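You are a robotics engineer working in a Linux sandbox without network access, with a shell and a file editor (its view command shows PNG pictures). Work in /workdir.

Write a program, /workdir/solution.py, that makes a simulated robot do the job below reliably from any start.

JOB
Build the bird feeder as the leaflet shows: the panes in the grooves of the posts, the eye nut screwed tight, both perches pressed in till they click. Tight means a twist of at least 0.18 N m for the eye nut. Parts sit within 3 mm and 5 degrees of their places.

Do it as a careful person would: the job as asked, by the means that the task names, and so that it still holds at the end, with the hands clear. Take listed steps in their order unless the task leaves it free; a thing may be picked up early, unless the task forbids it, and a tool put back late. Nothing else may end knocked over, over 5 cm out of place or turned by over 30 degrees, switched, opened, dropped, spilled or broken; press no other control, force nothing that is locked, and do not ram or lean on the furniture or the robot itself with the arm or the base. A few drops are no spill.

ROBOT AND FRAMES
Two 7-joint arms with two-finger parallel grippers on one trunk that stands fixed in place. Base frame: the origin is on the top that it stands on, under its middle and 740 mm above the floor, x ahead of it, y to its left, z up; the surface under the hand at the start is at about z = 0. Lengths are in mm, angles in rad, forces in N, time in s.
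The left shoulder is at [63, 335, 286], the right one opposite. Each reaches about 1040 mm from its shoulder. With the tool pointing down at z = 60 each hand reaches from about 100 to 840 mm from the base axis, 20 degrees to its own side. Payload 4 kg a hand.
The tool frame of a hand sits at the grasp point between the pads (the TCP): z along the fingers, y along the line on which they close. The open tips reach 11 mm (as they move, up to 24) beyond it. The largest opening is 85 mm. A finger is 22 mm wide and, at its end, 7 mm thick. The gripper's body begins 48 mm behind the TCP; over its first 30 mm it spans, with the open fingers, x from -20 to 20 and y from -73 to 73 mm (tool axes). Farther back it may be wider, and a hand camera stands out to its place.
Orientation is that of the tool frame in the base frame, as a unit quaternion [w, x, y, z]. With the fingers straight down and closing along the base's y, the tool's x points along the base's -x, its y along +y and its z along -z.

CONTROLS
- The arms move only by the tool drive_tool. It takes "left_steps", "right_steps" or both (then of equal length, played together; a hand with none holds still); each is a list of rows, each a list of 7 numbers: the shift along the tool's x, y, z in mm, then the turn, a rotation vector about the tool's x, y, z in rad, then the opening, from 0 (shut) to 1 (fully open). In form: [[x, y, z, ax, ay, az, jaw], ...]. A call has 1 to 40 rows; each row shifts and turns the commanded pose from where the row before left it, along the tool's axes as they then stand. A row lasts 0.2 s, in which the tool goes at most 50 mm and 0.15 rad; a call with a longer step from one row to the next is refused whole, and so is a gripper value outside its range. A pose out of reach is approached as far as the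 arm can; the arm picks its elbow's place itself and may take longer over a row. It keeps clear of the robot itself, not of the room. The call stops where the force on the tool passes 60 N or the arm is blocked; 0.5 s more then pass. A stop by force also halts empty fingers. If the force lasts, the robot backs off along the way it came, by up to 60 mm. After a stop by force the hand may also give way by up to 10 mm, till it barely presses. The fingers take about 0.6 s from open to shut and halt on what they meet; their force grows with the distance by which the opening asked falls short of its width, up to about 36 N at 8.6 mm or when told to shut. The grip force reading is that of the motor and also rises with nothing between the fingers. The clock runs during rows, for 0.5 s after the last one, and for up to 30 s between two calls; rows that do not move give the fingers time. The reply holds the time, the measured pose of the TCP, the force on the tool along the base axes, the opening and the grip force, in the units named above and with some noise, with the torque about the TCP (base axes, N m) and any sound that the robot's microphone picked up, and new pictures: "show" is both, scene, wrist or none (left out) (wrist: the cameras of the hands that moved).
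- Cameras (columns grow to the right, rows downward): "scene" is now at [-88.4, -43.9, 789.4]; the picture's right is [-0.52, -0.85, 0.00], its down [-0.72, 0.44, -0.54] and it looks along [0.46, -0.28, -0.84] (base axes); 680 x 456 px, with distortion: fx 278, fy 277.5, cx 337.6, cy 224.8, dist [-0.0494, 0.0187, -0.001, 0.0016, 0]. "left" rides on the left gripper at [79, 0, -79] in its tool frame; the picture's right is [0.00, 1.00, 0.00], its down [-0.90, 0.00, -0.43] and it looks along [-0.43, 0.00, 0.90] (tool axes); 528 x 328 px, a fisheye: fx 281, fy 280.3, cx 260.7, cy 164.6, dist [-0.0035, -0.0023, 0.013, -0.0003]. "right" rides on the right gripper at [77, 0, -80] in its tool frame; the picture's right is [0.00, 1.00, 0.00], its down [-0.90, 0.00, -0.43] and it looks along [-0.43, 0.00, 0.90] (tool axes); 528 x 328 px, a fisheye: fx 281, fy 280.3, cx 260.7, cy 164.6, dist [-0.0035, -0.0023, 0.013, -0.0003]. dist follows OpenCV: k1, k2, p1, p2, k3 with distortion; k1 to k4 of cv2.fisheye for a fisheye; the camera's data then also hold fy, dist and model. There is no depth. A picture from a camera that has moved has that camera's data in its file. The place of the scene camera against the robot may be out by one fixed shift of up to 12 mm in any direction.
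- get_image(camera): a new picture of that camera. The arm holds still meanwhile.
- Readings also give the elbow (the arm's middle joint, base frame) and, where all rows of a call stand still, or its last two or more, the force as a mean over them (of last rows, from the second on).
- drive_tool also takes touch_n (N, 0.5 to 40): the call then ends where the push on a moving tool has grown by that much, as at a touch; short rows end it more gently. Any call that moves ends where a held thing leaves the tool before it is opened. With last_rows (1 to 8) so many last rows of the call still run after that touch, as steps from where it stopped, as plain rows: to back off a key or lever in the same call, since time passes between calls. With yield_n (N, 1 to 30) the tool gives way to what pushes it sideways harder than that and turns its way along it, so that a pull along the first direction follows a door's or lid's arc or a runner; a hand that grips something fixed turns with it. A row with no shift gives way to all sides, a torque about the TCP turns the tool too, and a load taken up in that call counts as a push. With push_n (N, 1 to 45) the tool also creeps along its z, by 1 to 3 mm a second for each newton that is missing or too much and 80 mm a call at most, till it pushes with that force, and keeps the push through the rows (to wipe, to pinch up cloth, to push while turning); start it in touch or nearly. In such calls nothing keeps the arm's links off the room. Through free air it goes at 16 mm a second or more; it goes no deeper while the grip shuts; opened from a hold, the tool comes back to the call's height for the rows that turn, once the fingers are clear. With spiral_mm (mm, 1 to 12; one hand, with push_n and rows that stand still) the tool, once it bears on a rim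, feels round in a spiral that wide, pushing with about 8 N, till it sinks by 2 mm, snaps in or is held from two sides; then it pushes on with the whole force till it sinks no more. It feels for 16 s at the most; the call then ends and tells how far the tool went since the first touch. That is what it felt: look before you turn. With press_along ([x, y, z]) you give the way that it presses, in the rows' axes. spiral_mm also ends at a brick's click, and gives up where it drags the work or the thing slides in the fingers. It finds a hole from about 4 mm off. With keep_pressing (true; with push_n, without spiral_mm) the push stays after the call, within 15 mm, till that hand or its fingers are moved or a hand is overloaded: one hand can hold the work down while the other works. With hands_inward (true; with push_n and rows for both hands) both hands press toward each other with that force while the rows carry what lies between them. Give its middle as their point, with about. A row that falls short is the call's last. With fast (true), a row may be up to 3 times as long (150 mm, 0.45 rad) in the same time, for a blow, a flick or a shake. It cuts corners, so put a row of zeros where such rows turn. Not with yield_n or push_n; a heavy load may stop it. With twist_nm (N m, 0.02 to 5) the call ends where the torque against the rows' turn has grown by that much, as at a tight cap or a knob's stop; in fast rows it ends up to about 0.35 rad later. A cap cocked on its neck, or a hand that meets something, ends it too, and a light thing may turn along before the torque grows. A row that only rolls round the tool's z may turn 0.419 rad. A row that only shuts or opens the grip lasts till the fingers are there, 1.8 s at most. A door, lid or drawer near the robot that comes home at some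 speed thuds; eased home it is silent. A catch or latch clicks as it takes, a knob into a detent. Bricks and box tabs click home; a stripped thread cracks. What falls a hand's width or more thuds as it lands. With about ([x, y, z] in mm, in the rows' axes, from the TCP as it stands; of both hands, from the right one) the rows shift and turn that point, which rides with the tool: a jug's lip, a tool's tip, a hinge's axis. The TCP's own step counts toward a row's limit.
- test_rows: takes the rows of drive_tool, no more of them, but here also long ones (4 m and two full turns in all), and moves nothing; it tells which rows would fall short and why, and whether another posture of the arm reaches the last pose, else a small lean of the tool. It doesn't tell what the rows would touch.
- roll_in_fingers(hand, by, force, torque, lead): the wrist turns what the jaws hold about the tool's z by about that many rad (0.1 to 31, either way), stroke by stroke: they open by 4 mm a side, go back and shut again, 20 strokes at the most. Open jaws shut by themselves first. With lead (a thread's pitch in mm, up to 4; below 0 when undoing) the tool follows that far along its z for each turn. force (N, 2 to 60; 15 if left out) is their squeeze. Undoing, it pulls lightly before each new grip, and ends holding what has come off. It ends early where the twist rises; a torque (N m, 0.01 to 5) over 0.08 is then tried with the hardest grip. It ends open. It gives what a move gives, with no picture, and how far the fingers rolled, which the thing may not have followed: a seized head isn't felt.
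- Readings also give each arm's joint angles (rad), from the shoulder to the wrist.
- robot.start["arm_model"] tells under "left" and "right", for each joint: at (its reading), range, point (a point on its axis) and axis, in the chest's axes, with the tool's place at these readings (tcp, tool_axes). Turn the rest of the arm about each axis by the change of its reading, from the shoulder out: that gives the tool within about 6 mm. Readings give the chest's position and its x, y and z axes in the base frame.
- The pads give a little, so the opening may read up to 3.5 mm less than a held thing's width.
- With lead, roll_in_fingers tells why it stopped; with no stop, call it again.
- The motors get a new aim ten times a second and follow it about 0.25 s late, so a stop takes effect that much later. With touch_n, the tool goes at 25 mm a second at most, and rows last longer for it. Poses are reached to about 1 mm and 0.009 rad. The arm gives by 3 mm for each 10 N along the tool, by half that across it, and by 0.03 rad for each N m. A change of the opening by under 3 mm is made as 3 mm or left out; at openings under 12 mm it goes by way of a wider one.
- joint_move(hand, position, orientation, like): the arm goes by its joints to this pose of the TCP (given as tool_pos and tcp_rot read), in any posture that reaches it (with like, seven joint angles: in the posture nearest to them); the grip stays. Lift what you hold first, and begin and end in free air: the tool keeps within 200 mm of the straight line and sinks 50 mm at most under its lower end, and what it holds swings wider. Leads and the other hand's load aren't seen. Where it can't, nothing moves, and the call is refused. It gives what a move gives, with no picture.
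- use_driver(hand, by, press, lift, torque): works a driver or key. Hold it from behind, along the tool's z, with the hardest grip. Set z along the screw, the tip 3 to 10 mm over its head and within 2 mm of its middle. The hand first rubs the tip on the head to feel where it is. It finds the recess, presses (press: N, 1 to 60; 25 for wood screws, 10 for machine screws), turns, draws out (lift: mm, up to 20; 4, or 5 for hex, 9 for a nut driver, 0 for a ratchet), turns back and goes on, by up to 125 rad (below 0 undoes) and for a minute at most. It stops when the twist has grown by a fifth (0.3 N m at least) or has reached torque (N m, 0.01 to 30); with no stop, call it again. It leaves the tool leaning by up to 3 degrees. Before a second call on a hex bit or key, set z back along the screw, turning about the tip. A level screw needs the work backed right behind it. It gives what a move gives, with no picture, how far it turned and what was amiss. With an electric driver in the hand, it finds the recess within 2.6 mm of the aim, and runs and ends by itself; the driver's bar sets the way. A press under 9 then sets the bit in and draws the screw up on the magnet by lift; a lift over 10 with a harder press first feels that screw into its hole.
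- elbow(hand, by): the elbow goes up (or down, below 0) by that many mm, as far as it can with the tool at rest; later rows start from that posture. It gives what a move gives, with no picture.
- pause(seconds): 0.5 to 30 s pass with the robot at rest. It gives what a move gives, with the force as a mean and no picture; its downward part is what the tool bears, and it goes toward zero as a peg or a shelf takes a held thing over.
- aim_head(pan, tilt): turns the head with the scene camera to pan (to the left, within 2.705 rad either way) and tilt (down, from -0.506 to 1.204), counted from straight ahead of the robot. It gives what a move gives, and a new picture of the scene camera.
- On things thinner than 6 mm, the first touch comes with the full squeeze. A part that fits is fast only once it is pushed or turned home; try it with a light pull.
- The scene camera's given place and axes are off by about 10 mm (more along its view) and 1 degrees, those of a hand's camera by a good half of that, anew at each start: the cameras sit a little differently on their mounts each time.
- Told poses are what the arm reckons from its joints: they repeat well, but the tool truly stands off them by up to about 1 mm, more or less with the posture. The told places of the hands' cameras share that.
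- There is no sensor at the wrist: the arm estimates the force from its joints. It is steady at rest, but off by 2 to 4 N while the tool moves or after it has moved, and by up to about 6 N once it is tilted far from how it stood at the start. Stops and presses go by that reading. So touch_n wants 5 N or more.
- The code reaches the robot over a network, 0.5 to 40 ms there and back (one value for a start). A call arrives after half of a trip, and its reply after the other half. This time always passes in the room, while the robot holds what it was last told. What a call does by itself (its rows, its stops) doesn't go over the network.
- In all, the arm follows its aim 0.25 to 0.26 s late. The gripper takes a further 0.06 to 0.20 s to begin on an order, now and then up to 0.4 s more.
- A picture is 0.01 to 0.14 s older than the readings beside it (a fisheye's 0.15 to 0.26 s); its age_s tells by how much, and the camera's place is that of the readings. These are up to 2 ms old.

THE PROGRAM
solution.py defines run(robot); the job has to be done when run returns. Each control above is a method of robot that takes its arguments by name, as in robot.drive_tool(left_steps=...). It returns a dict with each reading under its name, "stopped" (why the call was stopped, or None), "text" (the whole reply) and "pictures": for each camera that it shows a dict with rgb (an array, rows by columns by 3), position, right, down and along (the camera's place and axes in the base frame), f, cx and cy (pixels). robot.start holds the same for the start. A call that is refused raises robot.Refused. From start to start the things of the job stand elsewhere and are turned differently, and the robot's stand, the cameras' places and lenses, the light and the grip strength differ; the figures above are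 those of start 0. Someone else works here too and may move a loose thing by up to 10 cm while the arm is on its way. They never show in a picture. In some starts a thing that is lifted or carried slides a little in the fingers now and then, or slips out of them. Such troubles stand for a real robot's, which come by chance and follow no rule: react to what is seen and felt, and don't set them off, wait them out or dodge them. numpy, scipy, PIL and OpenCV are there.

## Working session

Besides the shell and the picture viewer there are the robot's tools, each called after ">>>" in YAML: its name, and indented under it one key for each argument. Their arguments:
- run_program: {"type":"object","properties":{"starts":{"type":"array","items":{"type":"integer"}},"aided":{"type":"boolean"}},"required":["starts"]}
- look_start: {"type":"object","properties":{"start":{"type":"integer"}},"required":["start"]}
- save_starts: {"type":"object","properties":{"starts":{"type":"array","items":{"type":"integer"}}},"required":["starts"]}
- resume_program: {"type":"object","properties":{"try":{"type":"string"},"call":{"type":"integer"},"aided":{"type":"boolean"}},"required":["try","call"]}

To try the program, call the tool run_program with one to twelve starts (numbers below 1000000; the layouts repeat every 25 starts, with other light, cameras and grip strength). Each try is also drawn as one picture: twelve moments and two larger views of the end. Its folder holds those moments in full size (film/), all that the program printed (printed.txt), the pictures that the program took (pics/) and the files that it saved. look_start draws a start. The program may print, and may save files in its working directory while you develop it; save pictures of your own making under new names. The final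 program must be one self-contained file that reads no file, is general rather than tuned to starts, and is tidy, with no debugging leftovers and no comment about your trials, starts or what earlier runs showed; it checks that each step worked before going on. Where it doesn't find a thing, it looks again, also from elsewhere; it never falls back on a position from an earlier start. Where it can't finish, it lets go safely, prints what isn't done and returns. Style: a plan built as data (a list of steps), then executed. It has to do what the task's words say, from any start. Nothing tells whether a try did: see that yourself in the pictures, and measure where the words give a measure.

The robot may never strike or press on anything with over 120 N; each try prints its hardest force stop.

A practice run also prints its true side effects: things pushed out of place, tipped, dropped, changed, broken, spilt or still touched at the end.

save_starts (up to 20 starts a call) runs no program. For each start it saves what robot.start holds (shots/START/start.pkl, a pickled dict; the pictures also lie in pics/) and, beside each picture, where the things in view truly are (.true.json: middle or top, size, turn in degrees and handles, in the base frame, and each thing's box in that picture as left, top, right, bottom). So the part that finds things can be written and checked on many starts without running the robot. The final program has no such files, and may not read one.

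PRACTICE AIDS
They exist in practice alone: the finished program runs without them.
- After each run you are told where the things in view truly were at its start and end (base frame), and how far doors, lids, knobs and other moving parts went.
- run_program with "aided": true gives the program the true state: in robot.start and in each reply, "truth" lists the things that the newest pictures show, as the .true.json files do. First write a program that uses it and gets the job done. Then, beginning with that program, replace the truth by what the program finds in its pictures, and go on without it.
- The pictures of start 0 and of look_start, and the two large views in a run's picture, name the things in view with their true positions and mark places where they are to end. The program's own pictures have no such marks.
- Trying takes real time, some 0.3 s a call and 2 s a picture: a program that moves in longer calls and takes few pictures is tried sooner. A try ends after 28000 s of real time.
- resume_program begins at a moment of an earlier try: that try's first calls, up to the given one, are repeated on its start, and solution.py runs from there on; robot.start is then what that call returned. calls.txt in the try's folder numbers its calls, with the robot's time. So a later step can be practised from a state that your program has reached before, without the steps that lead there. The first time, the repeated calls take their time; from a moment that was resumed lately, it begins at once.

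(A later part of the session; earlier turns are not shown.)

```bash
cd /workdir && cat src/60_handling.py
```

```text
# ---------------------------------------------------------------- taking a part and setting it in

NEARLY = np.array([0.45, 0.45, 0.45, 9.0])      # by so much the axes and the place of like poses differ


def suitability(bench, tool, grip, obstacles, rise, at_least):
    """The room that a grip has at a pose and on its way there, less a toll for an awkward posture."""
    tool = backed_off(tool, 2.0 * grip.feel)
    strain = max(bench.arm.strain(pose) for pose in (tool, backed_off(tool), raised(tool, rise), raised(tool, rise + 100)))
    toll = 8 * max(strain - 0.6, 0) + 0.02 * angle_between(tool[:3, 2], -UP)
    way = [(tool, grip.opening), (tool, grip.width), (backed_off(tool, 20), grip.opening), (backed_off(tool), grip.opening)]
    room = GOOD_ROOM if strain < 0.95 else 0.0
    for pose, gap in way + [(raised(tool, share * rise), grip.width) for share in (0.3, 0.6, 1)]:
        if room > max(at_least + toll, 0.5):
            room = bench.room(pose, gap, obstacles, room)
    return room - toll if room > max(at_least + toll, 0.5) else -np.inf


def best_turn(bench, part, pose, grip, rise, at_least, turns=()):
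    """Among the turns of a part that make no difference, the one that suits a grip best: its merit and pose."""
    obstacles, best = bench.fixtures(part), (at_least, None)
    for each in sorted((pose @ spin for spin in turns or part.kind.turns), key=lambda each: (each @ grip.pose)[2, 2]):
        tool = each @ grip.pose
        toll = 2.0 * sum(np.allclose(miss, tool, atol=NEARLY) for miss in part.misses)
        if tool[2, 2] < 0.1 and toll < 4:
            merit = suitability(bench, tool, grip, obstacles, rise, best[0] + toll) - toll
            best = (merit, each) if merit > best[0] else best
    return best


def best_target(bench, part, grip, targets, at_least=-np.inf):
    """The target that suits a grip best, with its merit."""
    best = (at_least, None)
    for target in targets:
        is_seat = target.base is bench.floor
        for short in np.arange(0, part.kind.slides * is_seat + 1, 6):
            toll, rise = 0.05 * short + target.toll, target.entry + HOVER - short
            if GOOD_ROOM - toll > best[0] < 0.5 * GOOD_ROOM:
                merit, pose = best_turn(bench, part, raised(target.pose, short), grip, rise, best[0] + toll,
                                        part.kind.seat_turns * is_seat)
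                if pose is not None:
                    place = target.place @ inv(raised(target.pose, short)) @ pose
                    best = (merit - toll, replace(target, place=place, short=short))
    return best


def unblocked(bench, part, targets):
    """The targets that no other loose part is in the way of."""
    others = [other for other in bench.parts if other.kind.grips and other.seat is None and other is not part and not other.lost]
    return [target for target in targets
            if all(part.kind.shape.gap(other.kind.shape, inv(raised(target.pose, share * target.entry)) @ other.pose, 1.0) > 0.5
                   for other in others for share in (0, 0.5, 1))]


def seats(bench, part):
    return unblocked(bench, part, free_seats(bench, part.kind))


def homes(bench, part):
    """Places like the one that a part came from, where it can be stood to be taken afresh."""
    kind = part.kind
    if kind.slender:
        places = [place @ spin for place in holders(bench, kind, part) for spin in spins(4 if kind is POSTS else 1)]
        targets = [Target(bench.rack, place, RACK_TOP - place[2, 3]) for place in places]
    else:
        place = shift(-40, 0, BOARD_TOP) if kind is NUTS else inv(bench.board.pose) @ part.home     # the nut came on a peg
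        targets = [Target(bench.board, place @ spin, 0.0) for spin in spins({NUTS: 8, ROOFS: 4}.get(kind, 1))]
    return unblocked(bench, part, targets)


def laid(kind, up, spot, bearing):
    """The pose of a part on a spot, with one of its directions up and its head along a bearing."""
    pose = swing(up, UP)
    pose = turn("z", bearing - heading(pose[:3, 0 if kind is PERCHES else 2])) @ pose
    points = apply(pose, kind.shape.skin)
    return shift(*np.subtract(spot, (*points[:, :2].mean(0), points[:, 2].min()))) @ pose


def leads_on(bench, part, pose, goals):
    """Whether a hand could take a part from a pose to one of some goals."""
    trial, supposed = copy(bench), replace(part, pose=pose, misses=())
    trial.parts, trial.load = [supposed if each is part else each for each in bench.parts], None
    for targets, side in itertools.product(goals, part.kind.hands):
        trial.arm = getattr(bench, side)
        if choose_grip(trial, supposed, targets(trial, supposed), enough=0.0):
            return True
    return False


def lay_bys(bench, part, righted=True):
    """Poses on a free end of the table from which a part can be taken on. It is righted, at least so far that it
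    topples into the way in which it lies best, or it is only turned about."""
    kind, spot, up, targets = part.kind, LAY_BYS[bench.arm.side], part.pose[2, :3], []
    rest = max(((lie @ spin)[2, :3] for lie in kind.lies[:1 if righted else None] for spin in spins(24 if kind is CONES else 4)),
               key=lambda way: way @ up)
    slants = sorted({min(share * kind.topples * righted, angle_between(rest, up)) for share in (0, 0.5, 1)})
    stands = rest[2] > 0.9 and kind is not PERCHES
    for aside in (0, 40, -40, 80, -80, 130, -130, 180)[:8 if stands else 5]:
        bearing = heading(bench.arm.shoulder - spot) + aside
        pose = laid(kind, rest, spot, bearing)
        if stands or leads_on(bench, part, pose, (homes, seats) if righted else (homes, lay_bys)):
            targets += [Target(None, laid(kind, apply(swing(rest, up, slant), rest), spot, bearing), 0.0, toll=0.02 * slant)
                        for slant in slants]
    there = [target for target in targets if part is not bench.load and apart(kind, target.pose, part.pose) < 12]
    return unblocked(bench, part, sorted((target for target in targets if target not in there), key=lambda target: target.toll))


def turnabouts(bench, part):
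    return lay_bys(bench, part, righted=False)


def rough_grips(part):
    """Grips on the base of the nut as it lies, from all round. They only serve to move it into the open."""
    base, points = apply(part.pose, (0, 0, NUT_BASE - 2)), apply(part.pose, NUT.skin)
    across = {yaw: apply(inv(hold(base, yaw)), points)[:, 1] for yaw in range(0, 360, 15)}
    depth = max(base[2] - points[:, 2].min() - 3.5, 3.0)
    for yaw, lean in sorted(itertools.product(across, (0, 30, -30, 48, -48, 62, -62)),
                            key=lambda way: abs(hold(base, way[0])[:3, 1] @ part.pose[:3, 2]) + abs(way[1]) / 150):
        for deep in (depth, 3.0):
            tool = hold(base, yaw, lean) @ shift(y=(across[yaw].min() + across[yaw].max()) / 2)
            tool = tool @ by_corner(2 * NUT_RADIUS, deep, -lean)
            yield Grip(inv(part.pose) @ tool, 2 * NUT_RADIUS, np.ptp(across[yaw]) + 8, rough=True)


def choose_grip(bench, part, targets, enough=0.5 * GOOD_ROOM):
    """A grip that takes a part and sets it in one of the targets: the grip, the turn of the part that it is meant
    for, and the target."""
    kind, best = part.kind, (-np.inf, None)
    to_seat = any(target.base is bench.floor for target in targets)
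    as_it_lies = all(target.base is None and angle_between(target.pose[2, :3], part.pose[2, :3]) < 50 for target in targets)
    grips = [*kind.grips, *kind.spare_grips * (not to_seat), *(rough_grips(part) if kind is NUTS and as_it_lies else ())]
    for grip in grips * bool(targets):
        here, pose = best_turn(bench, part, part.pose, grip, 30.0, best[0] + 0.1, [UPRIGHT] * grip.rough)
        if pose is not None:
            there, target = best_target(bench, part, grip, targets, best[0] + 0.1)
            best = (min(here, there), (grip, pose, target)) if target else best
        if best[0] > enough:
            break
    note("grip", enough, bench.arm.side, best[0], *(best[1] and (grips.index(best[1][0]), best[1][1] @ best[1][0].pose, best[1][2].pose @ best[1][0].pose, best[1][2].short) or ()))
    return best[1]


def look_closely(bench, part, above):
    """Mends the pose of a part from where the hand sets out to grip it or, if that view is flat or poor, from over it.

    A pane in its slot goes by the rack.
    """
    arm, slot, planned = bench.arm, slot_of(bench, part), part.pose
    if slot is not None:
        bench.travel(above)
        sight(bench, bench.rack)
        part.pose = nearest_turn(PANES, bench.rack.pose @ slot, planned)
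        return
    tools = []
    for aside in (0, 60, -60, 120, -120):
        over = (looking(part.middle, far, arm.posture(above)[6] + aside, pitch) for pitch in (20, 35) for far in (190, 240, 290))
        tools += itertools.islice(filter(bench.fits, over), len(tools) < 2)
    steep = unit(part.middle - (above @ CAMERA)[:3, 3])[2] < -0.55
    for tool in [above] + tools if steep else tools + [above]:
        bench.travel(tool)
        if confirm(bench, part, [arm.picture()], ((3, 0.5, 1), [planned])):
            break
    else:
        part.lost = True
        raise Trouble(f"the {part.kind.name} is not where it was seen")
    turned = twist(np.r_[0, 0, 0, untwist(inv(planned) @ part.pose)[3:] * part.kind.tells])
    part.pose = shift(*(part.pose - planned)[:3, 3]) @ planned @ turned


def holds(arm, grip):
    return arm.gap > 3 if grip.rough else abs(arm.gap - grip.width) < min(2.5, grip.width / 2)


def grasp(bench, part, grip, target):
    arm, tool = bench.arm, part.pose @ grip.pose
    if arm.error(backed_off(tool)) > 10:
        bench.travel(backed_off(tool))
    arm.opening = grip.opening
    stopped = arm.move(backed_off(tool, 35), backed_off(tool, 14), step=15.0)
    stopped = stopped or arm.move(backed_off(tool, -3.0 * grip.feel), step=1.5 if grip.feel else 4.0, touch_n=6)
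    if stopped and grip.feel:
        arm.move(raised(arm.aim, 1.2))
    if arm.error(tool) < 6:
        arm.grip(0)
    note("gripped", arm.gap, untwist(inv(tool) @ arm.pose)[:3])
    if not holds(arm, grip):
        arm.grip(grip.opening)
        arm.move(backed_off(arm.aim), step=10.0)
        part.lost = True
        raise Trouble(f"the fingers missed the {part.kind.name}")
    between_pads = untwist(inv(arm.pose) @ tool) * (1, 0, 1, 0, 1, 0)
    bench.load, bench.grip, bench.in_hand, bench.target = part, grip, twist(between_pads) @ inv(grip.pose), target
    part.misses = ()
    bench.sounds.clear()
    arm.move(raised(arm.aim, 30), step=8.0)


def pick(bench, part, goals):
    """Takes a part up for one of its goals, after a close look at it; False if no grip fits."""
    arm, slot = bench.arm, slot_of(bench, part)
    if slot is not None:
        part.pose = bench.rack.pose @ slot
    for leeway in (5, 5, 8, np.inf):
        choice = choose_grip(bench, part, goals(bench, part))
        if choice is None:
            break
        grip, planned, target = choice
        part.pose, arm.opening = planned, max(grip.opening, min(arm.opening, 40))
        try:
            look_closely(bench, part, backed_off(planned @ grip.pose))
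            if apart(part.kind, planned, part.pose) < leeway:
                grasp(bench, part, grip, target)
                return True
        except Trouble:
            part.misses += (part.pose @ grip.pose,)
            raise
    return False


def take(bench, kind):
    """Takes up a loose part for its seat or, if no grip allows that, for a place from which it can be taken afresh.

    A stray part comes first if it lies at the feeder, and last if it lies among the others.
    """
    parts = sorted(bench.loose(kind), key=lambda part: np.linalg.norm(part.middle - bench.floor.middle))
    strays = [part for part in parts if all(apart(kind, home.pose, part.pose) > 8 for home in homes(bench, part))]
    for part in sorted(parts, key=lambda part: part in strays and not at_feeder(bench, part)):
        for goals, side in itertools.product([seats] + [homes, lay_bys, turnabouts] * (part in strays), kind.hands):
            bench.use(getattr(bench, side))
            if pick(bench, part, goals):
                return
    for part in parts:
        part.lost, part.misses = True, ()
    raise Trouble(f"no grip fits the {kind.name}")


def retarget(bench, *goals):
    """Gives the load the first of some goals that suits the way in which it is held now."""
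    grip = replace(bench.grip, pose=inv(bench.in_hand), feel=False)
    targets = (best_target(bench, bench.load, grip, each(bench, bench.load))[1] for each in goals)
    bench.target = next(filter(None, targets), bench.target)


def gauge_load(bench, views):
    """Finds how the load sits in the fingers: nearly as it did, or slid and swung between the pads."""
    arm, part, shape = bench.arm, bench.load, bench.load.kind.shape
    others, pads = bench.things(part) + [(hand(arm.gap), arm.pose)], arm.pose @ shift(z=15)
    found = [fit(shape, part.pose, views, (0.8, 0.6, 0.8, 0.4, 0.7, 0.4), others, pads)]
    for sunk, swung in itertools.product((0, 9, 18), (0, 11, -11, 22, -22)):
        start = raised(pads, -sunk) @ turn("y", swung) @ inv(pads) @ part.pose
        found.append(fit(shape, start, views, (6, 0.6, 6, 0.4, 6, 0.4), others, pads))
    merits = [support(shape, pose, views, others) - 0.2 * apart(part.kind, pose, part.pose) - (number > 0)
              for number, (pose, _) in enumerate(found)]
    pose, share = found[np.argmax(merits)]
    note("held", part, pose, share, views, merits[0], max(merits[1:]), np.argmax(merits))
    if share >= FAINT:
        slid, bench.in_hand = apart(part.kind, pose, part.pose) > 4, inv(arm.pose) @ pose
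        if slid:
            retarget(bench, lambda *_: [bench.target], seats, homes, lay_bys, turnabouts)
    return share >= FAINT


def mouth_of(bench):
    """Where the load should be as it begins to engage: a pane goes by the tops of its two posts."""
    target = bench.target
    pose = raised(target.pose, target.entry)
    if bench.load.kind is PANES and target.base is bench.floor:
        posts = sorted(bench.built(POSTS), key=lambda post: np.linalg.norm((post.seat - target.place)[:2, 3]))[:2]
        tops = sorted(apply(inv(target.place) @ post.seat, (0, 0, POST_LENGTH)).tolist() for post in posts)
        pose = pose @ shift(*np.mean(tops, axis=0)[:2]) @ turn("z", heading(np.subtract(tops[1], tops[0])))
    return pose


def sight_in(bench):
    """Brings the load just above its target, going by pictures of both. A slender one comes in higher, as it may hang low."""
    arm, part = bench.arm, bench.load
    skin, height = part.kind.shape.skin, HOVER + 10 * part.kind.slender
    for _ in range(5):
        if not holds(arm, bench.grip):
            raise Dropped(f"the {part.kind.name} is no longer between the pads")
        base = bench.target.base
        bench.travel(raised(mouth_of(bench), height) @ inv(bench.in_hand))
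        if part.kind.slender and base is bench.floor:
            bench.watch()
        views = sight(bench, base) if base else [arm.picture()]
        if part.kind is PANES and base is bench.floor:
            gauge_posts(bench, views)
        if gauge_load(bench, views):
            if np.abs(apply(raised(mouth_of(bench), height), skin) - apply(arm.pose @ bench.in_hand, skin)).max() < 3:
                return True
        elif base is None:
            return True
    return False


def screw(arm, degrees, force, **options):
    """Turns the hand clockwise, bearing down so that the floor does not turn along."""
    rows, rest = int(degrees / 11.5) + 1, [np.zeros(6)] * 2
    return arm.play(rest + [(0, 0, 0, 0, 0, np.radians(degrees) / rows)] * rows + rest, push_n=force, **options)


def lower(bench):
    """Lowers the load into its target by touch; if it does not get there, lifts it out again and says so."""
    arm, kind, target = bench.arm, bench.load.kind, bench.target
    goal, mouth = (pose @ inv(bench.in_hand) for pose in (target.pose, mouth_of(bench)))

    def height():
        return arm.pose[2, 3] - goal[2, 3]

    arm.move(raised(mouth, 4), step=10.0)
    stopped = arm.move(raised(mouth, -min(7, target.entry - target.short) if target.short else -7), step=1.5, touch_n=6)
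    note("entered", bool(stopped), height(), arm.force)
    if not target.entry:
        return True
    if kind is NUTS:
        if stopped and abs(height() - target.entry + 1) < 2.5:
            screw(arm, max(arm.posture(arm.pose)[6] - STROKE_END, 30), 8, twist_nm=0.4)
            target.place = inv(bench.floor.pose) @ arm.pose @ bench.in_hand
            return True
    elif stopped and height() > target.entry - 5 and kind is not PANES:
        arm.press(-UP, 8, spiral_mm=3)
        note("spiral", height(), arm.pose[:3, 3] - goal[:3, 3])
        goal = shift(*(arm.pose - goal)[:2, 3]) @ goal
    if height() < target.entry - 3 and kind is not NUTS:
        if height() > target.short + 12:
            arm.move(raised(goal, target.short + 8 * (not target.short)), step=5.0, touch_n=8)
        if not target.short:
            arm.move(raised(goal, -8), step=1.5, touch_n=6)
        if not target.short and height() > 1.2:
            arm.press(-UP, 14)
        note("lowered", height(), arm.force)
        if -6 < height() - target.short < (3 if kind is ROOFS else 8):
            return True
    arm.move(shift(*(arm.aim - mouth)[:2, 3]) @ raised(mouth, HOVER), step=12.0)
    return False


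def let_go(bench):
    arm, part, target = bench.arm, bench.load, bench.target
    arm.grip(bench.grip.opening)
    bench.load, part.pose, part.lost = None, target.pose, target.base is None
    if target.base is bench.floor:
        part.seat, bench.unchecked = target.place, part
    arm.move(backed_off(arm.aim, 35), step=12.0)


def place(bench):
    """Sets the load in its target. If that fails again and again, it is to be set down and taken afresh."""
    for _ in range(3):
        if sight_in(bench) and lower(bench):
            return let_go(bench)
    retarget(bench, homes, lay_bys)
    raise Trouble(f"the {bench.load.kind.name} does not go in")


def put_back(bench):
    retarget(bench, homes, lay_bys, turnabouts)
    place(bench)


def is_seated(bench, part):
    """Whether a part is as near to a seat as it has to be."""
    offs = [untwist(inv(nearest_turn(part.kind, bench.floor.pose @ seat, part.pose)) @ part.pose) for seat in part.kind.seats]
    return any(np.all(np.abs(off) < spread(part.kind.play)) for off in offs)


def inspect(bench):
    """Checks that the part set in last is in its seat; if not, it counts as lost."""
    part = bench.unchecked
    bench.use(bench.right)
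    views = sight_from_above(bench, part.middle if part.kind is PERCHES else bench.floor.middle)
    slacks = (0.7, 1.5) if part.kind.slender else (0.4, 2.0) if part.kind is NUTS else (2.0,)
    trials = [((across, 1.5, 0.5), [part.pose]) for across in slacks]
    seen = confirm(bench, part, views, *trials, enough=FAINT)
    note("inspected", seen, untwist(inv(nearest_turn(part.kind, nearest_seat(part), part.seat)) @ part.seat) * (1, 1, 1, 57, 57, 57))
    bench.unchecked = None
    if not seen or not is_seated(bench, part):
        part.seat, part.lost, part.fast = None, True, False
        raise Trouble(f"the {part.kind.name} does not seem to sit as it should")
    if part.kind is PANES:
        bench.put(part, bench.floor.pose @ nearest_seat(part))
    if part.kind.slender:
        gauge_posts(bench, views)
```

```bash
cd /workdir && cat src/70_steps.py src/80_plan.py
```

```text
# ---------------------------------------------------------------- the steps

def straighten(bench):
    """Pushes leaning posts upright with the side of the shut fingers."""
    arm = bench.use(bench.right)
    for _ in range(3):
        pushes = [(post, axis, lean) for post in bench.built(POSTS)
                  for axis, lean in enumerate(lean_of(post)) if abs(lean) > 1.4]
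        for post, axis, lean in pushes:
            way = -np.sign(lean) * bench.floor.pose[:3, axis]
            top = apply(bench.floor.pose @ nearest_seat(post), (0, 0, POST_LENGTH + fingertip(0) - 9))
            aside = bench.floor.pose[:3, 1 - axis] * lean_of(post)[1 - axis]
            ends = [upright(top + aside - way * (POST_HALF + 10.7), heading(way) + yaw) for yaw in (0, 180)]
            end = min(ends, key=arm.strain)
            start = shift(*(-way * (abs(lean) + 5))) @ end
            if min(bench.room(tool, 0, bench.fixtures(post), 2.0) for tool in (start, end)) > 1:
                arm.grip(0)
                bench.travel(start)
                note("push", axis, lean, arm.move(end, step=1.5, touch_n=10), arm.force)
                arm.move(start, raised(start, 20), step=10.0)
        if not pushes:
            return
        gauge_posts(bench, sight_from_above(bench, bench.floor.middle))


def install(bench, kind, count):
    """Sees to it that so many parts of a kind are in their seats."""
    for _ in range(7):
        if bench.load and bench.floor.lost and not bench.load.kind.slender:
            put_back(bench)
        find_parts(bench, kind, RACKS if kind.slender else BOARDS)
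        if bench.unchecked:
            inspect(bench)
        for part in bench.loose(kind):
            if part is not bench.load and is_seated(bench, part):
                part.seat = inv(bench.floor.pose) @ part.pose
        if len(bench.built(kind)) >= count:
            return
        if bench.load is None:
            if kind in (PANES, ROOFS):
                straighten(bench)
            take(bench, kind)
        place(bench)
    raise Trouble(f"the {kind.name} is not in yet")


def turn_nut(bench, nut):
    """Screws the nut down in half turns and, once it drags, in small steps. Returns the twist that it took last,
    which is what the reading falls by as the fingers open."""
    arm, grip, axis = bench.arm, NUTS.grips[0], bench.floor.pose[:2, 3]
    yaw, drags, twists = STROKE_END + (heading(nut.pose[:3, 0]) - STROKE_END) % 180, False, [0.0]
    arm.opening = grip.opening
    bench.travel(upright((*axis, EYE_LEVEL + 30), yaw))
    while twists[-1] < 1.8 * TIGHT and min(twists[-3:]) < 1.25 * TIGHT:
        yaw += 180 * (yaw < STROKE_END + (-20 if drags else 10))
        tool = upright((*axis, EYE_LEVEL), yaw)
        arm.move(tool, step=6.0)
        arm.move(tool)
        arm.grip(0)
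        if not holds(arm, grip) or len(twists) > 45:
            raise Trouble("the eye nut does not get tight")
        stopped = screw(arm, 11, 19) if drags else screw(arm, yaw - STROKE_END, 13, twist_nm=0.25)
        held, yaw = arm.moment[2], arm.posture(arm.pose)[6]
        note("stroke", bool(stopped), yaw, held, arm.pose[:3, 3] - tool[:3, 3], arm.force, arm.gap)
        bench.put(nut, shift(*axis, ROOF_TOP + 1) @ turn("z", yaw))
        arm.grip(grip.opening)
        twists.append(held - arm.moment[2])
        note("twist", twists[-1])
        drags = bool(stopped) or twists[-1] > 0.07
    return twists[-1]


def tighten(bench):
    install(bench, NUTS, 1)
    arm = bench.use(bench.right)
    nut = bench.unchecked = bench.built(NUTS)[0]
    try:
        twist_taken = turn_nut(bench, nut)
    finally:
        arm.grip(NUTS.grips[0].opening)
        arm.move(raised(arm.aim, 35), step=12.0)
    inspect(bench)
    if nut.seat[2, 3] > ROOF_TOP + 2.5:
        raise Trouble("the eye nut binds before it is down")
    print(f"The eye nut took a twist of {twist_taken:.2f} N m.")


def fingertips_on(bench, perch):
    """Picks a hand, and a pose in which its shut fingertips bear on a perch near its middle."""
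    obstacles, best = bench.fixtures(perch), (-np.inf, None)
    for _ in map(bench.use, (bench.left, bench.right)):
        for roll, spin, lean, x in itertools.product((0, 15, -15, 30, -30), spins(2), (0, 30, -30, 42, -42, 55, -55),
                                                     (0, 15, -15, 30, -30)):
            tips = hold((x, 0, PERCH_RADIUS), lean=lean, reach=reach_for(0, 0, lean))
            tool, toll = bench.floor.pose @ nearest_seat(perch) @ spin @ turn("x", roll) @ tips, 0.15 * abs(roll)
            merit = suitability(bench, tool, Grip(tips, 0, 0), obstacles, 10.0, best[0] + toll) - toll
            best = (merit, tool) if merit > best[0] else best
        note("press", bench.arm.side, *best)
        if best[1] is not None:
            return best[1]
    raise Trouble("the fingertips do not get at the perch")


def snapped(bench):
    return any("snap" in sound for sound in bench.sounds)


def click_in(bench, count):
    """Presses the perch that lies loose in its notches, harder and harder till it snaps."""
    install(bench, PERCHES, count)
    for perch in bench.built(PERCHES):
        if not perch.fast and not snapped(bench):
            tool, arm = fingertips_on(bench, perch), bench.arm
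            arm.grip(0)
            bench.travel(raised(tool, 10))
            bench.unchecked = perch
            arm.move(raised(tool, -5), step=1.5, touch_n=6)
            note("touch", (arm.pose - tool)[:3, 3], arm.force)
            for force in (15, 25, 35, 45):
                if not snapped(bench) and arm.error(tool) < 5:
                    arm.press(-UP, force)
                    note("pressed", force, (arm.pose - tool)[:3, 3], arm.force)
            arm.move(raised(tool, 10), step=3.0)
            if not snapped(bench):
                raise Trouble("the perch did not click")
        perch.fast = True
    if bench.unchecked:
        inspect(bench)


def withdraw(bench):
    bench.use(bench.other(bench.arm))
    bench.park()


def empty_hand(bench):
    """Puts the load back or, failing that, down on whatever is under it."""
    arm = bench.arm
    if bench.load:
        try:
            put_back(bench)
        except Trouble:
            arm.move(raised(arm.aim, -arm.aim[2, 3]), step=5.0, touch_n=6)
            arm.grip(bench.grip.opening)
            bench.load = None


# ---------------------------------------------------------------- the plan

PLAN = [
    ("move the left hand aside", Bench.park),
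    ("find the floor", calibrate),
    ("find the other parts", find_parts),
    ("learn where the left hand's camera sits", calibrate_left),
    ("set the seed cone over the rod", install, CONES, 1),
    *((f"set post {count} in its socket", install, POSTS, count) for count in (1, 2, 3, 4)),
    *((f"slide pane {count} into its grooves", install, PANES, count) for count in (1, 2, 3, 4)),
    ("set the roof on", install, ROOFS, 1),
    ("start the eye nut on the rod", install, NUTS, 1),
    ("screw the eye nut tight", tighten),
    ("lay perch 1 in its notches", install, PERCHES, 1),
    ("press perch 1 in", click_in, 1),
    ("lay perch 2 in its notches", install, PERCHES, 2),
    ("press perch 2 in", click_in, 2),
]
PATIENCE = 10       # with the troubles of one step


def carry_out(bench, title, action, *arguments):
    patience = PATIENCE
    while patience > 0:
        try:
            action(bench, *arguments)
            return True
        except Trouble as trouble:
            print(f"{title}: {trouble}")
            patience -= trouble.weight
            if isinstance(trouble, Dropped) and bench.load:
                bench.things()
                bench.load.lost, bench.load, bench.arm.opening = True, None, bench.grip.opening
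    return False


def run(robot):
    bench = Bench(robot)
    undone = list(PLAN)
    while undone and carry_out(bench, *undone[0]):
        undone.pop(0)
    carry_out(bench, "set down what the hand holds", empty_hand)
    carry_out(bench, "take the hands away", withdraw)
    print("Not done: " + "; ".join(title for title, *_ in undone) if undone else "The bird feeder is built.")
```

```bash
cd /workdir && cat src/40_arm.py src/50_bench.py
```

```text
# ---------------------------------------------------------------- the arms

class Trouble(Exception):
    """A step did not go as planned."""
    weight = 1


class Blocked(Trouble):
    """A hand met something on its way."""
    weight = 4


class Dropped(Trouble):
    """What the hand held has left it."""


FULL_GAP, UPPER_ARM, FOREARM, WRIST_TO_TCP = 85.0, 421.0, 314.0, 309.5
GIVE = np.array([0.15, 0.15, 0.3])      # mm for each N along the tool's axes
CAMERA = shift(78, 0, -80) @ turn("y", -25.5) @ turn("z", 90)


def upright(place, yaw):
    """The tool pointing down; at yaw 0 its camera is on the robot's side."""
    return shift(*place) @ turn("z", yaw) @ DOWN


def looking(target, distance, yaw, pitch):
    """The tool's pose for a view of a point, along a heading and so far off the plumb line."""
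    camera = turn("z", yaw) @ turn("y", 25.5 - pitch) @ DOWN @ CAMERA
    camera[:3, 3] = target - distance * camera[:3, 2]
    return camera @ inv(CAMERA)


class Arm:
    """Rows count from the pose last asked for, which the arm only comes near: the aim keeps track of it."""

    def __init__(self, robot, side, sounds):
        self.robot, self.side, self.sounds = robot, side, sounds
        self.shoulder = np.array([60.0, 330.0 if side == "left" else -330.0, 286.0])
        self.parked = upright((330, 420 if side == "left" else -560, 340), 180)
        self.mount, self.first_pictures, self.cast = np.zeros(6), [], None
        self.read(robot.start)
        self.aim, self.landings = self.pose, 1
        self.opening = min(self.gap, FULL_GAP)

    def read(self, reply):
        w, x, y, z = reply[f"{self.side}_tcp_rot"]
        self.pose = shift(*reply[f"{self.side}_tool_pos"])
        self.pose[:3, :3] = Rotation.from_quat([x, y, z, w]).as_matrix()
        self.gap = reply[f"{self.side}_finger_gap"]
        self.force = np.array(reply[f"{self.side}_wrist_force"])
        self.moment = np.array(reply[f"{self.side}_moment"])
        self.sounds += [line for line in reply["text"].splitlines() if line.startswith("heard")]
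        self.reply = reply
        return reply

    def links(self, tool):
        """The upper arm and the forearm for a pose, with the elbow as high as it goes."""
        span = tool[:3, 3] - WRIST_TO_TCP * tool[:3, 2] - self.shoulder
        length, way = np.linalg.norm(span), unit(span)
        ahead = (length ** 2 + UPPER_ARM ** 2 - FOREARM ** 2) / (2 * length)
        upper = way * ahead + unit(UP - way * way[2]) * np.sqrt(max(UPPER_ARM ** 2 - ahead ** 2, 0))
        return upper, span - upper

    def strain(self, tool):
        """How near a pose is to the limits of the arm: 1 is at a limit. The right upper arm has to clear the leaflet."""
        along, (upper, forearm) = tool[:3, 2], self.links(tool)
        length, slope = np.linalg.norm(upper + forearm), heading(upper[::2])
        bend, roll = angle_between(forearm, along), angle_between(np.cross(along, forearm), tool[:3, 1])
        return max((length - 500) / 228, (450 - length) / 170, (bend - 75) / 38, (45 - bend) / 33, roll / 168,
                   (48 - slope) / 25 * (self.side == "right"))

    def posture(self, tool):
        """Place, lean and yaw, with the yaw counted so that the wrist never turns through its stop."""
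        along = tool[:3, 2]
        lean = unit(np.cross(along, UP)) * np.radians(angle_between(-UP, along))
        bearing = heading(tool[:3, 3] - WRIST_TO_TCP * along - self.shoulder)
        yaw = heading(-(twist(np.r_[0, 0, 0, -lean]) @ tool)[:3, 0])
        return np.r_[tool[:3, 3], lean, bearing + (yaw - bearing) % 360]

    def between(self, a, b, step=40.0, swing=8.0):
        """The poses from a to b, in steps of so many mm and degrees at the most."""
        a, b = self.posture(a), self.posture(b)
        change = b - a
        turned = np.degrees(np.linalg.norm(change[3:6])) + abs(change[6])
        count = int(max(np.linalg.norm(change[:3]) / step, turned / swing)) + 1
        return [twist(p[:6]) @ turn("z", p[6]) @ DOWN for p in a + np.outer(np.arange(1, count + 1) / count, change)]

    def play(self, rows, **options):
        """Plays rows of steps with the present opening; returns why they stopped, if they did."""
        for first in range(0, len(rows), 40):
            batch = [[*map(float, row), float(self.opening / FULL_GAP)] for row in rows[first:first + 40]]
            try:
                stopped = self.read(self.robot.drive_tool(**{f"{self.side}_steps": batch}, **options))["stopped"]
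            except self.robot.Refused as refusal:
                raise Trouble(f"a move was refused ({refusal})") from refusal
            for row in batch:
                self.aim = self.aim @ twist(row)
            if stopped or "push_n" in options or self.error(self.aim) > 4:
                push = options.get("push_n", 0) * (not stopped) * np.array(options.get("press_along", UP))
                self.aim, self.landings = self.pose @ shift(*push * GIVE), int(not push.any())
            elif np.any(rows):
                self.landings += 1
                self.aim = blend(self.aim, self.pose, max(1 / self.landings, 0.2))
            if stopped and "left the tool" in stopped:
                raise Dropped("the part slipped out of the fingers")
            if stopped:
                return stopped
        return None

    def follow(self, poses, **options):
        return self.play([untwist(inv(a) @ b) for a, b in zip([self.aim] + poses, poses)], **options)

    def move(self, *goals, step=45.0, **options):
        """Goes through the goals in straight lines, coming to rest at each."""
        poses = [self.aim]
        for goal in goals:
            poses += self.between(poses[-1], goal, step) + [goal]
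        return self.follow(poses[1:], **options)

    def press(self, way, force, rows=3, **options):
        """Creeps along a direction till the hand pushes with this force."""
        return self.play(np.zeros((rows, 6)), push_n=force, press_along=(way @ self.pose[:3, :3]).tolist(), **options)

    def lift_elbow(self):
        sag = self.shoulder[2] + self.links(self.pose)[0][2] - self.reply[f"{self.side}_elbow"][2]
        if sag > 8:
            self.read(self.robot.elbow(hand=self.side, by=float(sag)))
            note("elbow", sag, self.shoulder[2] + self.links(self.pose)[0][2] - self.reply[f"{self.side}_elbow"][2], self.pose, self.aim)
            self.aim, self.landings = self.pose, 0

    def error(self, goal):
        return np.linalg.norm(goal[:3, 3] - self.pose[:3, 3])

    def grip(self, opening):
        self.opening = opening
        self.play(np.zeros((1, 6)))

    def picture(self):
        self.play(np.zeros((1, 6)), show="wrist")
        picture = self.reply["pictures"][self.side]
        if len(self.first_pictures) < 3:
            self.first_pictures.append(picture)
            self.cast = table_tone(self.first_pictures)
        return View(picture, self.pose, self.gap, self.mount, self.cast)


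# ---------------------------------------------------------------- what stands where, and ways between it

LEFT, MIDDLE, RIGHT = (535.0, 60.0, 0.0), (525.0, -220.0, 0.0), (525.0, -500.0, 0.0)
LAY_BYS = {"left": (550.0, 315.0, 0.0), "right": (570.0, -738.0, 0.0)}
HUBS = [upright((500, y, z), yaw) for z in (300, 380) for y in (-220, -450, 0) for yaw in (180, 90, 270)]
CLEAR_HEIGHT, GOOD_ROOM, HOVER = 240.0, 6.0, 15.0
STROKE_END = 90.0               # the hand's yaw after each half turn of the nut
EYE_LEVEL = 239.5               # the hand's height for turning it
TIGHT = 0.18


@dataclass(eq=False)
class Part:
    kind: Kind
    pose: np.ndarray
    lost: bool = True           # then its pose only tells where to look first
    seat: np.ndarray = None     # its pose in the floor's frame, once it is built in
    home: np.ndarray = None     # where it was found first
    fast: bool = False          # clicked in
    misses: tuple = ()          # poses in which the fingers did not get hold of it

    @property
    def middle(self):
        return apply(self.pose, (self.kind.shape.low + self.kind.shape.high) / 2)


@dataclass(eq=False)
class Target:
    """Where a part is to go: a pose in the frame of the floor or of a board or, with no base, on the table."""
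    base: Part
    place: np.ndarray
    entry: float                # how far above that the part begins to engage
    short: float = 0.0          # how far above it the fingers have to let go
    toll: float = 0.0           # how much less it is liked than others

    @property
    def pose(self):
        return self.base.pose @ self.place if self.base else self.place


def backed_off(tool, by=45.0):
    return tool @ shift(z=-by)


class Bench:
    def __init__(self, robot):
        self.sounds = []                # since a part was last taken up
        self.left, self.right = Arm(robot, "left", self.sounds), Arm(robot, "right", self.sounds)
        self.arm = self.right           # the one that works
        self.vain = 0                   # searches that found nothing, in a row
        kit = [(FLOORS, 1, MIDDLE), (RACKS, 1, RIGHT), (POSTS, 4, RIGHT), (PANES, 4, RIGHT), (ROOFS, 1, LEFT),
               (CONES, 1, LEFT), (NUTS, 1, LEFT), (BOARDS, 1, LEFT), (PERCHES, 2, LEFT)]
        self.parts = [Part(kind, shift(*spot)) for kind, count, spot in kit for _ in range(count)]
        self.floor, self.rack, self.board = (self.loose(kind)[0] for kind in (FLOORS, RACKS, BOARDS))
        self.load = self.grip = self.in_hand = self.target = self.unchecked = None

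    def loose(self, kind):
        return [part for part in self.parts if part.kind is kind and part.seat is None]

    def built(self, kind=None):
        return [part for part in self.parts if kind in (None, part.kind) and part.seat is not None]

    def put(self, part, pose):
        """Notes where a part is; what is built in goes with the floor."""
        part.pose, part.lost = pose, False
        if part.seat is not None:
            part.seat = inv(self.floor.pose) @ pose
        for each in self.built():
            each.pose = self.floor.pose @ each.seat

    def things(self, *without):
        """The shapes and poses of all that is known, but for some parts."""
        if self.load is not None:
            self.load.pose = self.arm.pose @ self.in_hand
        return [(part.kind.shape, part.pose) for part in self.parts
                if not part.lost and part not in without] + [(FURNITURE, np.eye(4))]

    def other(self, arm):
        return self.left if arm is self.right else self.right

    def laden(self, arm):
        return arm is self.arm and self.load is not None

    def fixtures(self, *without):
        """As things, with the floor where it was last while it is lost."""
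        return self.things(*without) + [(FLOOR, self.floor.pose)] * self.floor.lost

    def obstacles(self, arm):
        other = self.other(arm)
        return self.fixtures(self.load if arm is self.arm else None) + [(hand(other.gap), other.pose)]

    def room(self, tool, gap, obstacles, within, laden=False):
        """The least distance from the hand, and from its load if asked, to the table and the obstacles."""
        for shape, pose in [(hand(gap), tool)] + ([(self.load.kind.shape, tool @ self.in_hand)] if laden else []):
            within = min(within, (shape.skin @ pose[2, :3]).min() + pose[2, 3])
            back = inv(pose)
            for other, where in obstacles:
                if within > -1:
                    within = shape.gap(other, back @ where, within)
        return within

    def fits(self, tool):
        """Whether the working hand has ample room at a pose, within the reach of its arm."""
        arm, fixtures = self.arm, self.fixtures(self.load)
        return arm.strain(tool) < 0.94 and self.room(tool, max(arm.gap, arm.opening), fixtures, 13.0, self.laden(arm)) > 12

    def route(self, arm, goal, margin):
        """A clear way to a pose: up, across and down; if need be with a step aside at its ends, or through a hub."""
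        obstacles, laden = self.obstacles(arm), self.laden(arm)
        limit = max(1.0, arm.strain(arm.aim)) if arm is self.arm else 1.4      # the way to the lookout needs a straight wrist
        lowest = (CLEAR_HEIGHT + self.hang() * laden) * self.floor.lost

        def room(pose):
            return self.room(pose, arm.gap if laden else max(arm.gap, arm.opening), obstacles, margin, laden)

        def clear(a, b, least):
            poses = arm.between(a, b, 15.0, 6.0)
            poses = poses[2::4] + poses[::4] + poses[1::2]
            return all(arm.strain(pose) <= limit for pose in poses) and all(room(pose) >= least for pose in poses)

        def exits(end, asides):
            """Ways from a pose to the open air: the length of each, and its corners."""
            least = min(room(end) - 2, margin / 2)
            outward = turn("z", heading((end - self.floor.pose)[:3, 3]))
            for aside in [0 * UP] + [-45 * end[:3, 2], -90 * end[:3, 2], *apply(outward, circle(70, 0, 10))] * asides:
                corners = [end] + [shift(*aside) @ end] * bool(aside.any())
                for by in range(0, 330, 30):
                    pose = raised(corners[-1], by)
                    if not clear(raised(pose, -30) if by else end, pose, least):
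                        break
                    if pose[2, 3] >= lowest and room(pose) >= 0.8 * margin:
                        yield by + 2 * np.linalg.norm(aside), corners + [pose] * (by > 0)

        for asides in (False, True):
            ends = list(exits(arm.aim, asides)), list(exits(goal, asides))
            for (_, out), (_, back) in sorted(itertools.product(*ends), key=lambda pair: pair[0][0] + pair[1][0])[:300]:
                if clear(out[-1], back[-1], 0.75 * margin):
                    return out[1:] + back[::-1]
        for hub in HUBS:
            out, back = (next((way for _, way in ways if clear(way[-1], hub, 0.75 * margin)), None) for ways in ends)
            if out and back:
                return out[1:] + [hub] + back[::-1]
        return None

    def drive(self, arm, route):
        if route is None:
            raise Trouble(f"no clear way for the {arm.side} hand")
        if min(heading(arm.links(pose)[0][::2]) for pose in route) < 36 and arm is self.right:
            arm.lift_elbow()
        stopped = arm.move(*route, step=30.0 if self.laden(arm) else 45.0)
        if not stopped and 1.5 < arm.error(route[-1]) < 15:
            stopped = arm.move(route[-1])
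        if stopped or arm.error(route[-1]) > 5:
            self.floor.lost = True
            raise Blocked(f"the {arm.side} hand did not get where it was sent")

    def travel(self, goal):
        """Takes the working hand to a pose. The other one gets out of the way, unless it watches and is not in it."""
        route = self.watching and goal[1, 3] < self.floor.pose[1, 3] + 120 and self.route(self.arm, goal, 14.0)
        if not route:
            self.park()
        self.drive(self.arm, route or self.route(self.arm, goal, 14.0) or self.route(self.arm, goal, 6.0))

    def hang(self):
        """How far the load hangs under the fingertips."""
        if self.load is None:
            return 0.0
        return max(self.arm.pose[2, 3] - 24 - apply(self.arm.pose @ self.in_hand, self.load.kind.shape.skin)[:, 2].min(), 0)

    def rise(self):
        """Goes straight up till the hand and its load clear the top of the rod, as far as that is free."""
        arm, obstacles = self.arm, self.obstacles(self.arm)
        if arm.gap < arm.opening - 3:
            arm.grip(arm.opening)
        least = min(self.room(arm.aim, arm.gap, obstacles, 8.0) - 2, 3.0)
        goal = arm.aim
        while goal[2, 3] < CLEAR_HEIGHT + self.hang() and arm.strain(raised(goal, 10)) < 0.98 \
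                and self.room(raised(goal, 10), arm.gap, obstacles, 8.0) >= least:
            goal = raised(goal, 10)
        if goal is not arm.aim:
            arm.move(goal, step=25.0)

    def park(self):
        idle = self.other(self.arm)
        if idle.error(idle.parked) > 20:
            self.drive(idle, self.route(idle, idle.parked, 14.0) or self.route(idle, idle.parked, 6.0))

    def use(self, arm):
        """Makes an arm the working one."""
        if arm is not self.arm:
            self.park()
        self.arm = arm
        return arm

    @property
    def lookout(self):
        """Where the left hand's camera sees the feeder from the side."""
        return looking(self.floor.pose[:3, 3] + (0, 0, 120), 330, -52, 74)

    @property
    def watching(self):
        return self.arm is self.right and self.left.error(self.lookout) < 25

    def watch(self):
        """Sends the left hand to its lookout, if there is room for it."""
        if self.arm is self.right and not self.watching:
            if self.room(self.lookout, self.left.gap, self.obstacles(self.left), 25.0) == 25:
                route = self.route(self.left, self.lookout, 20.0)
                if route:
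                    self.drive(self.left, route)
```

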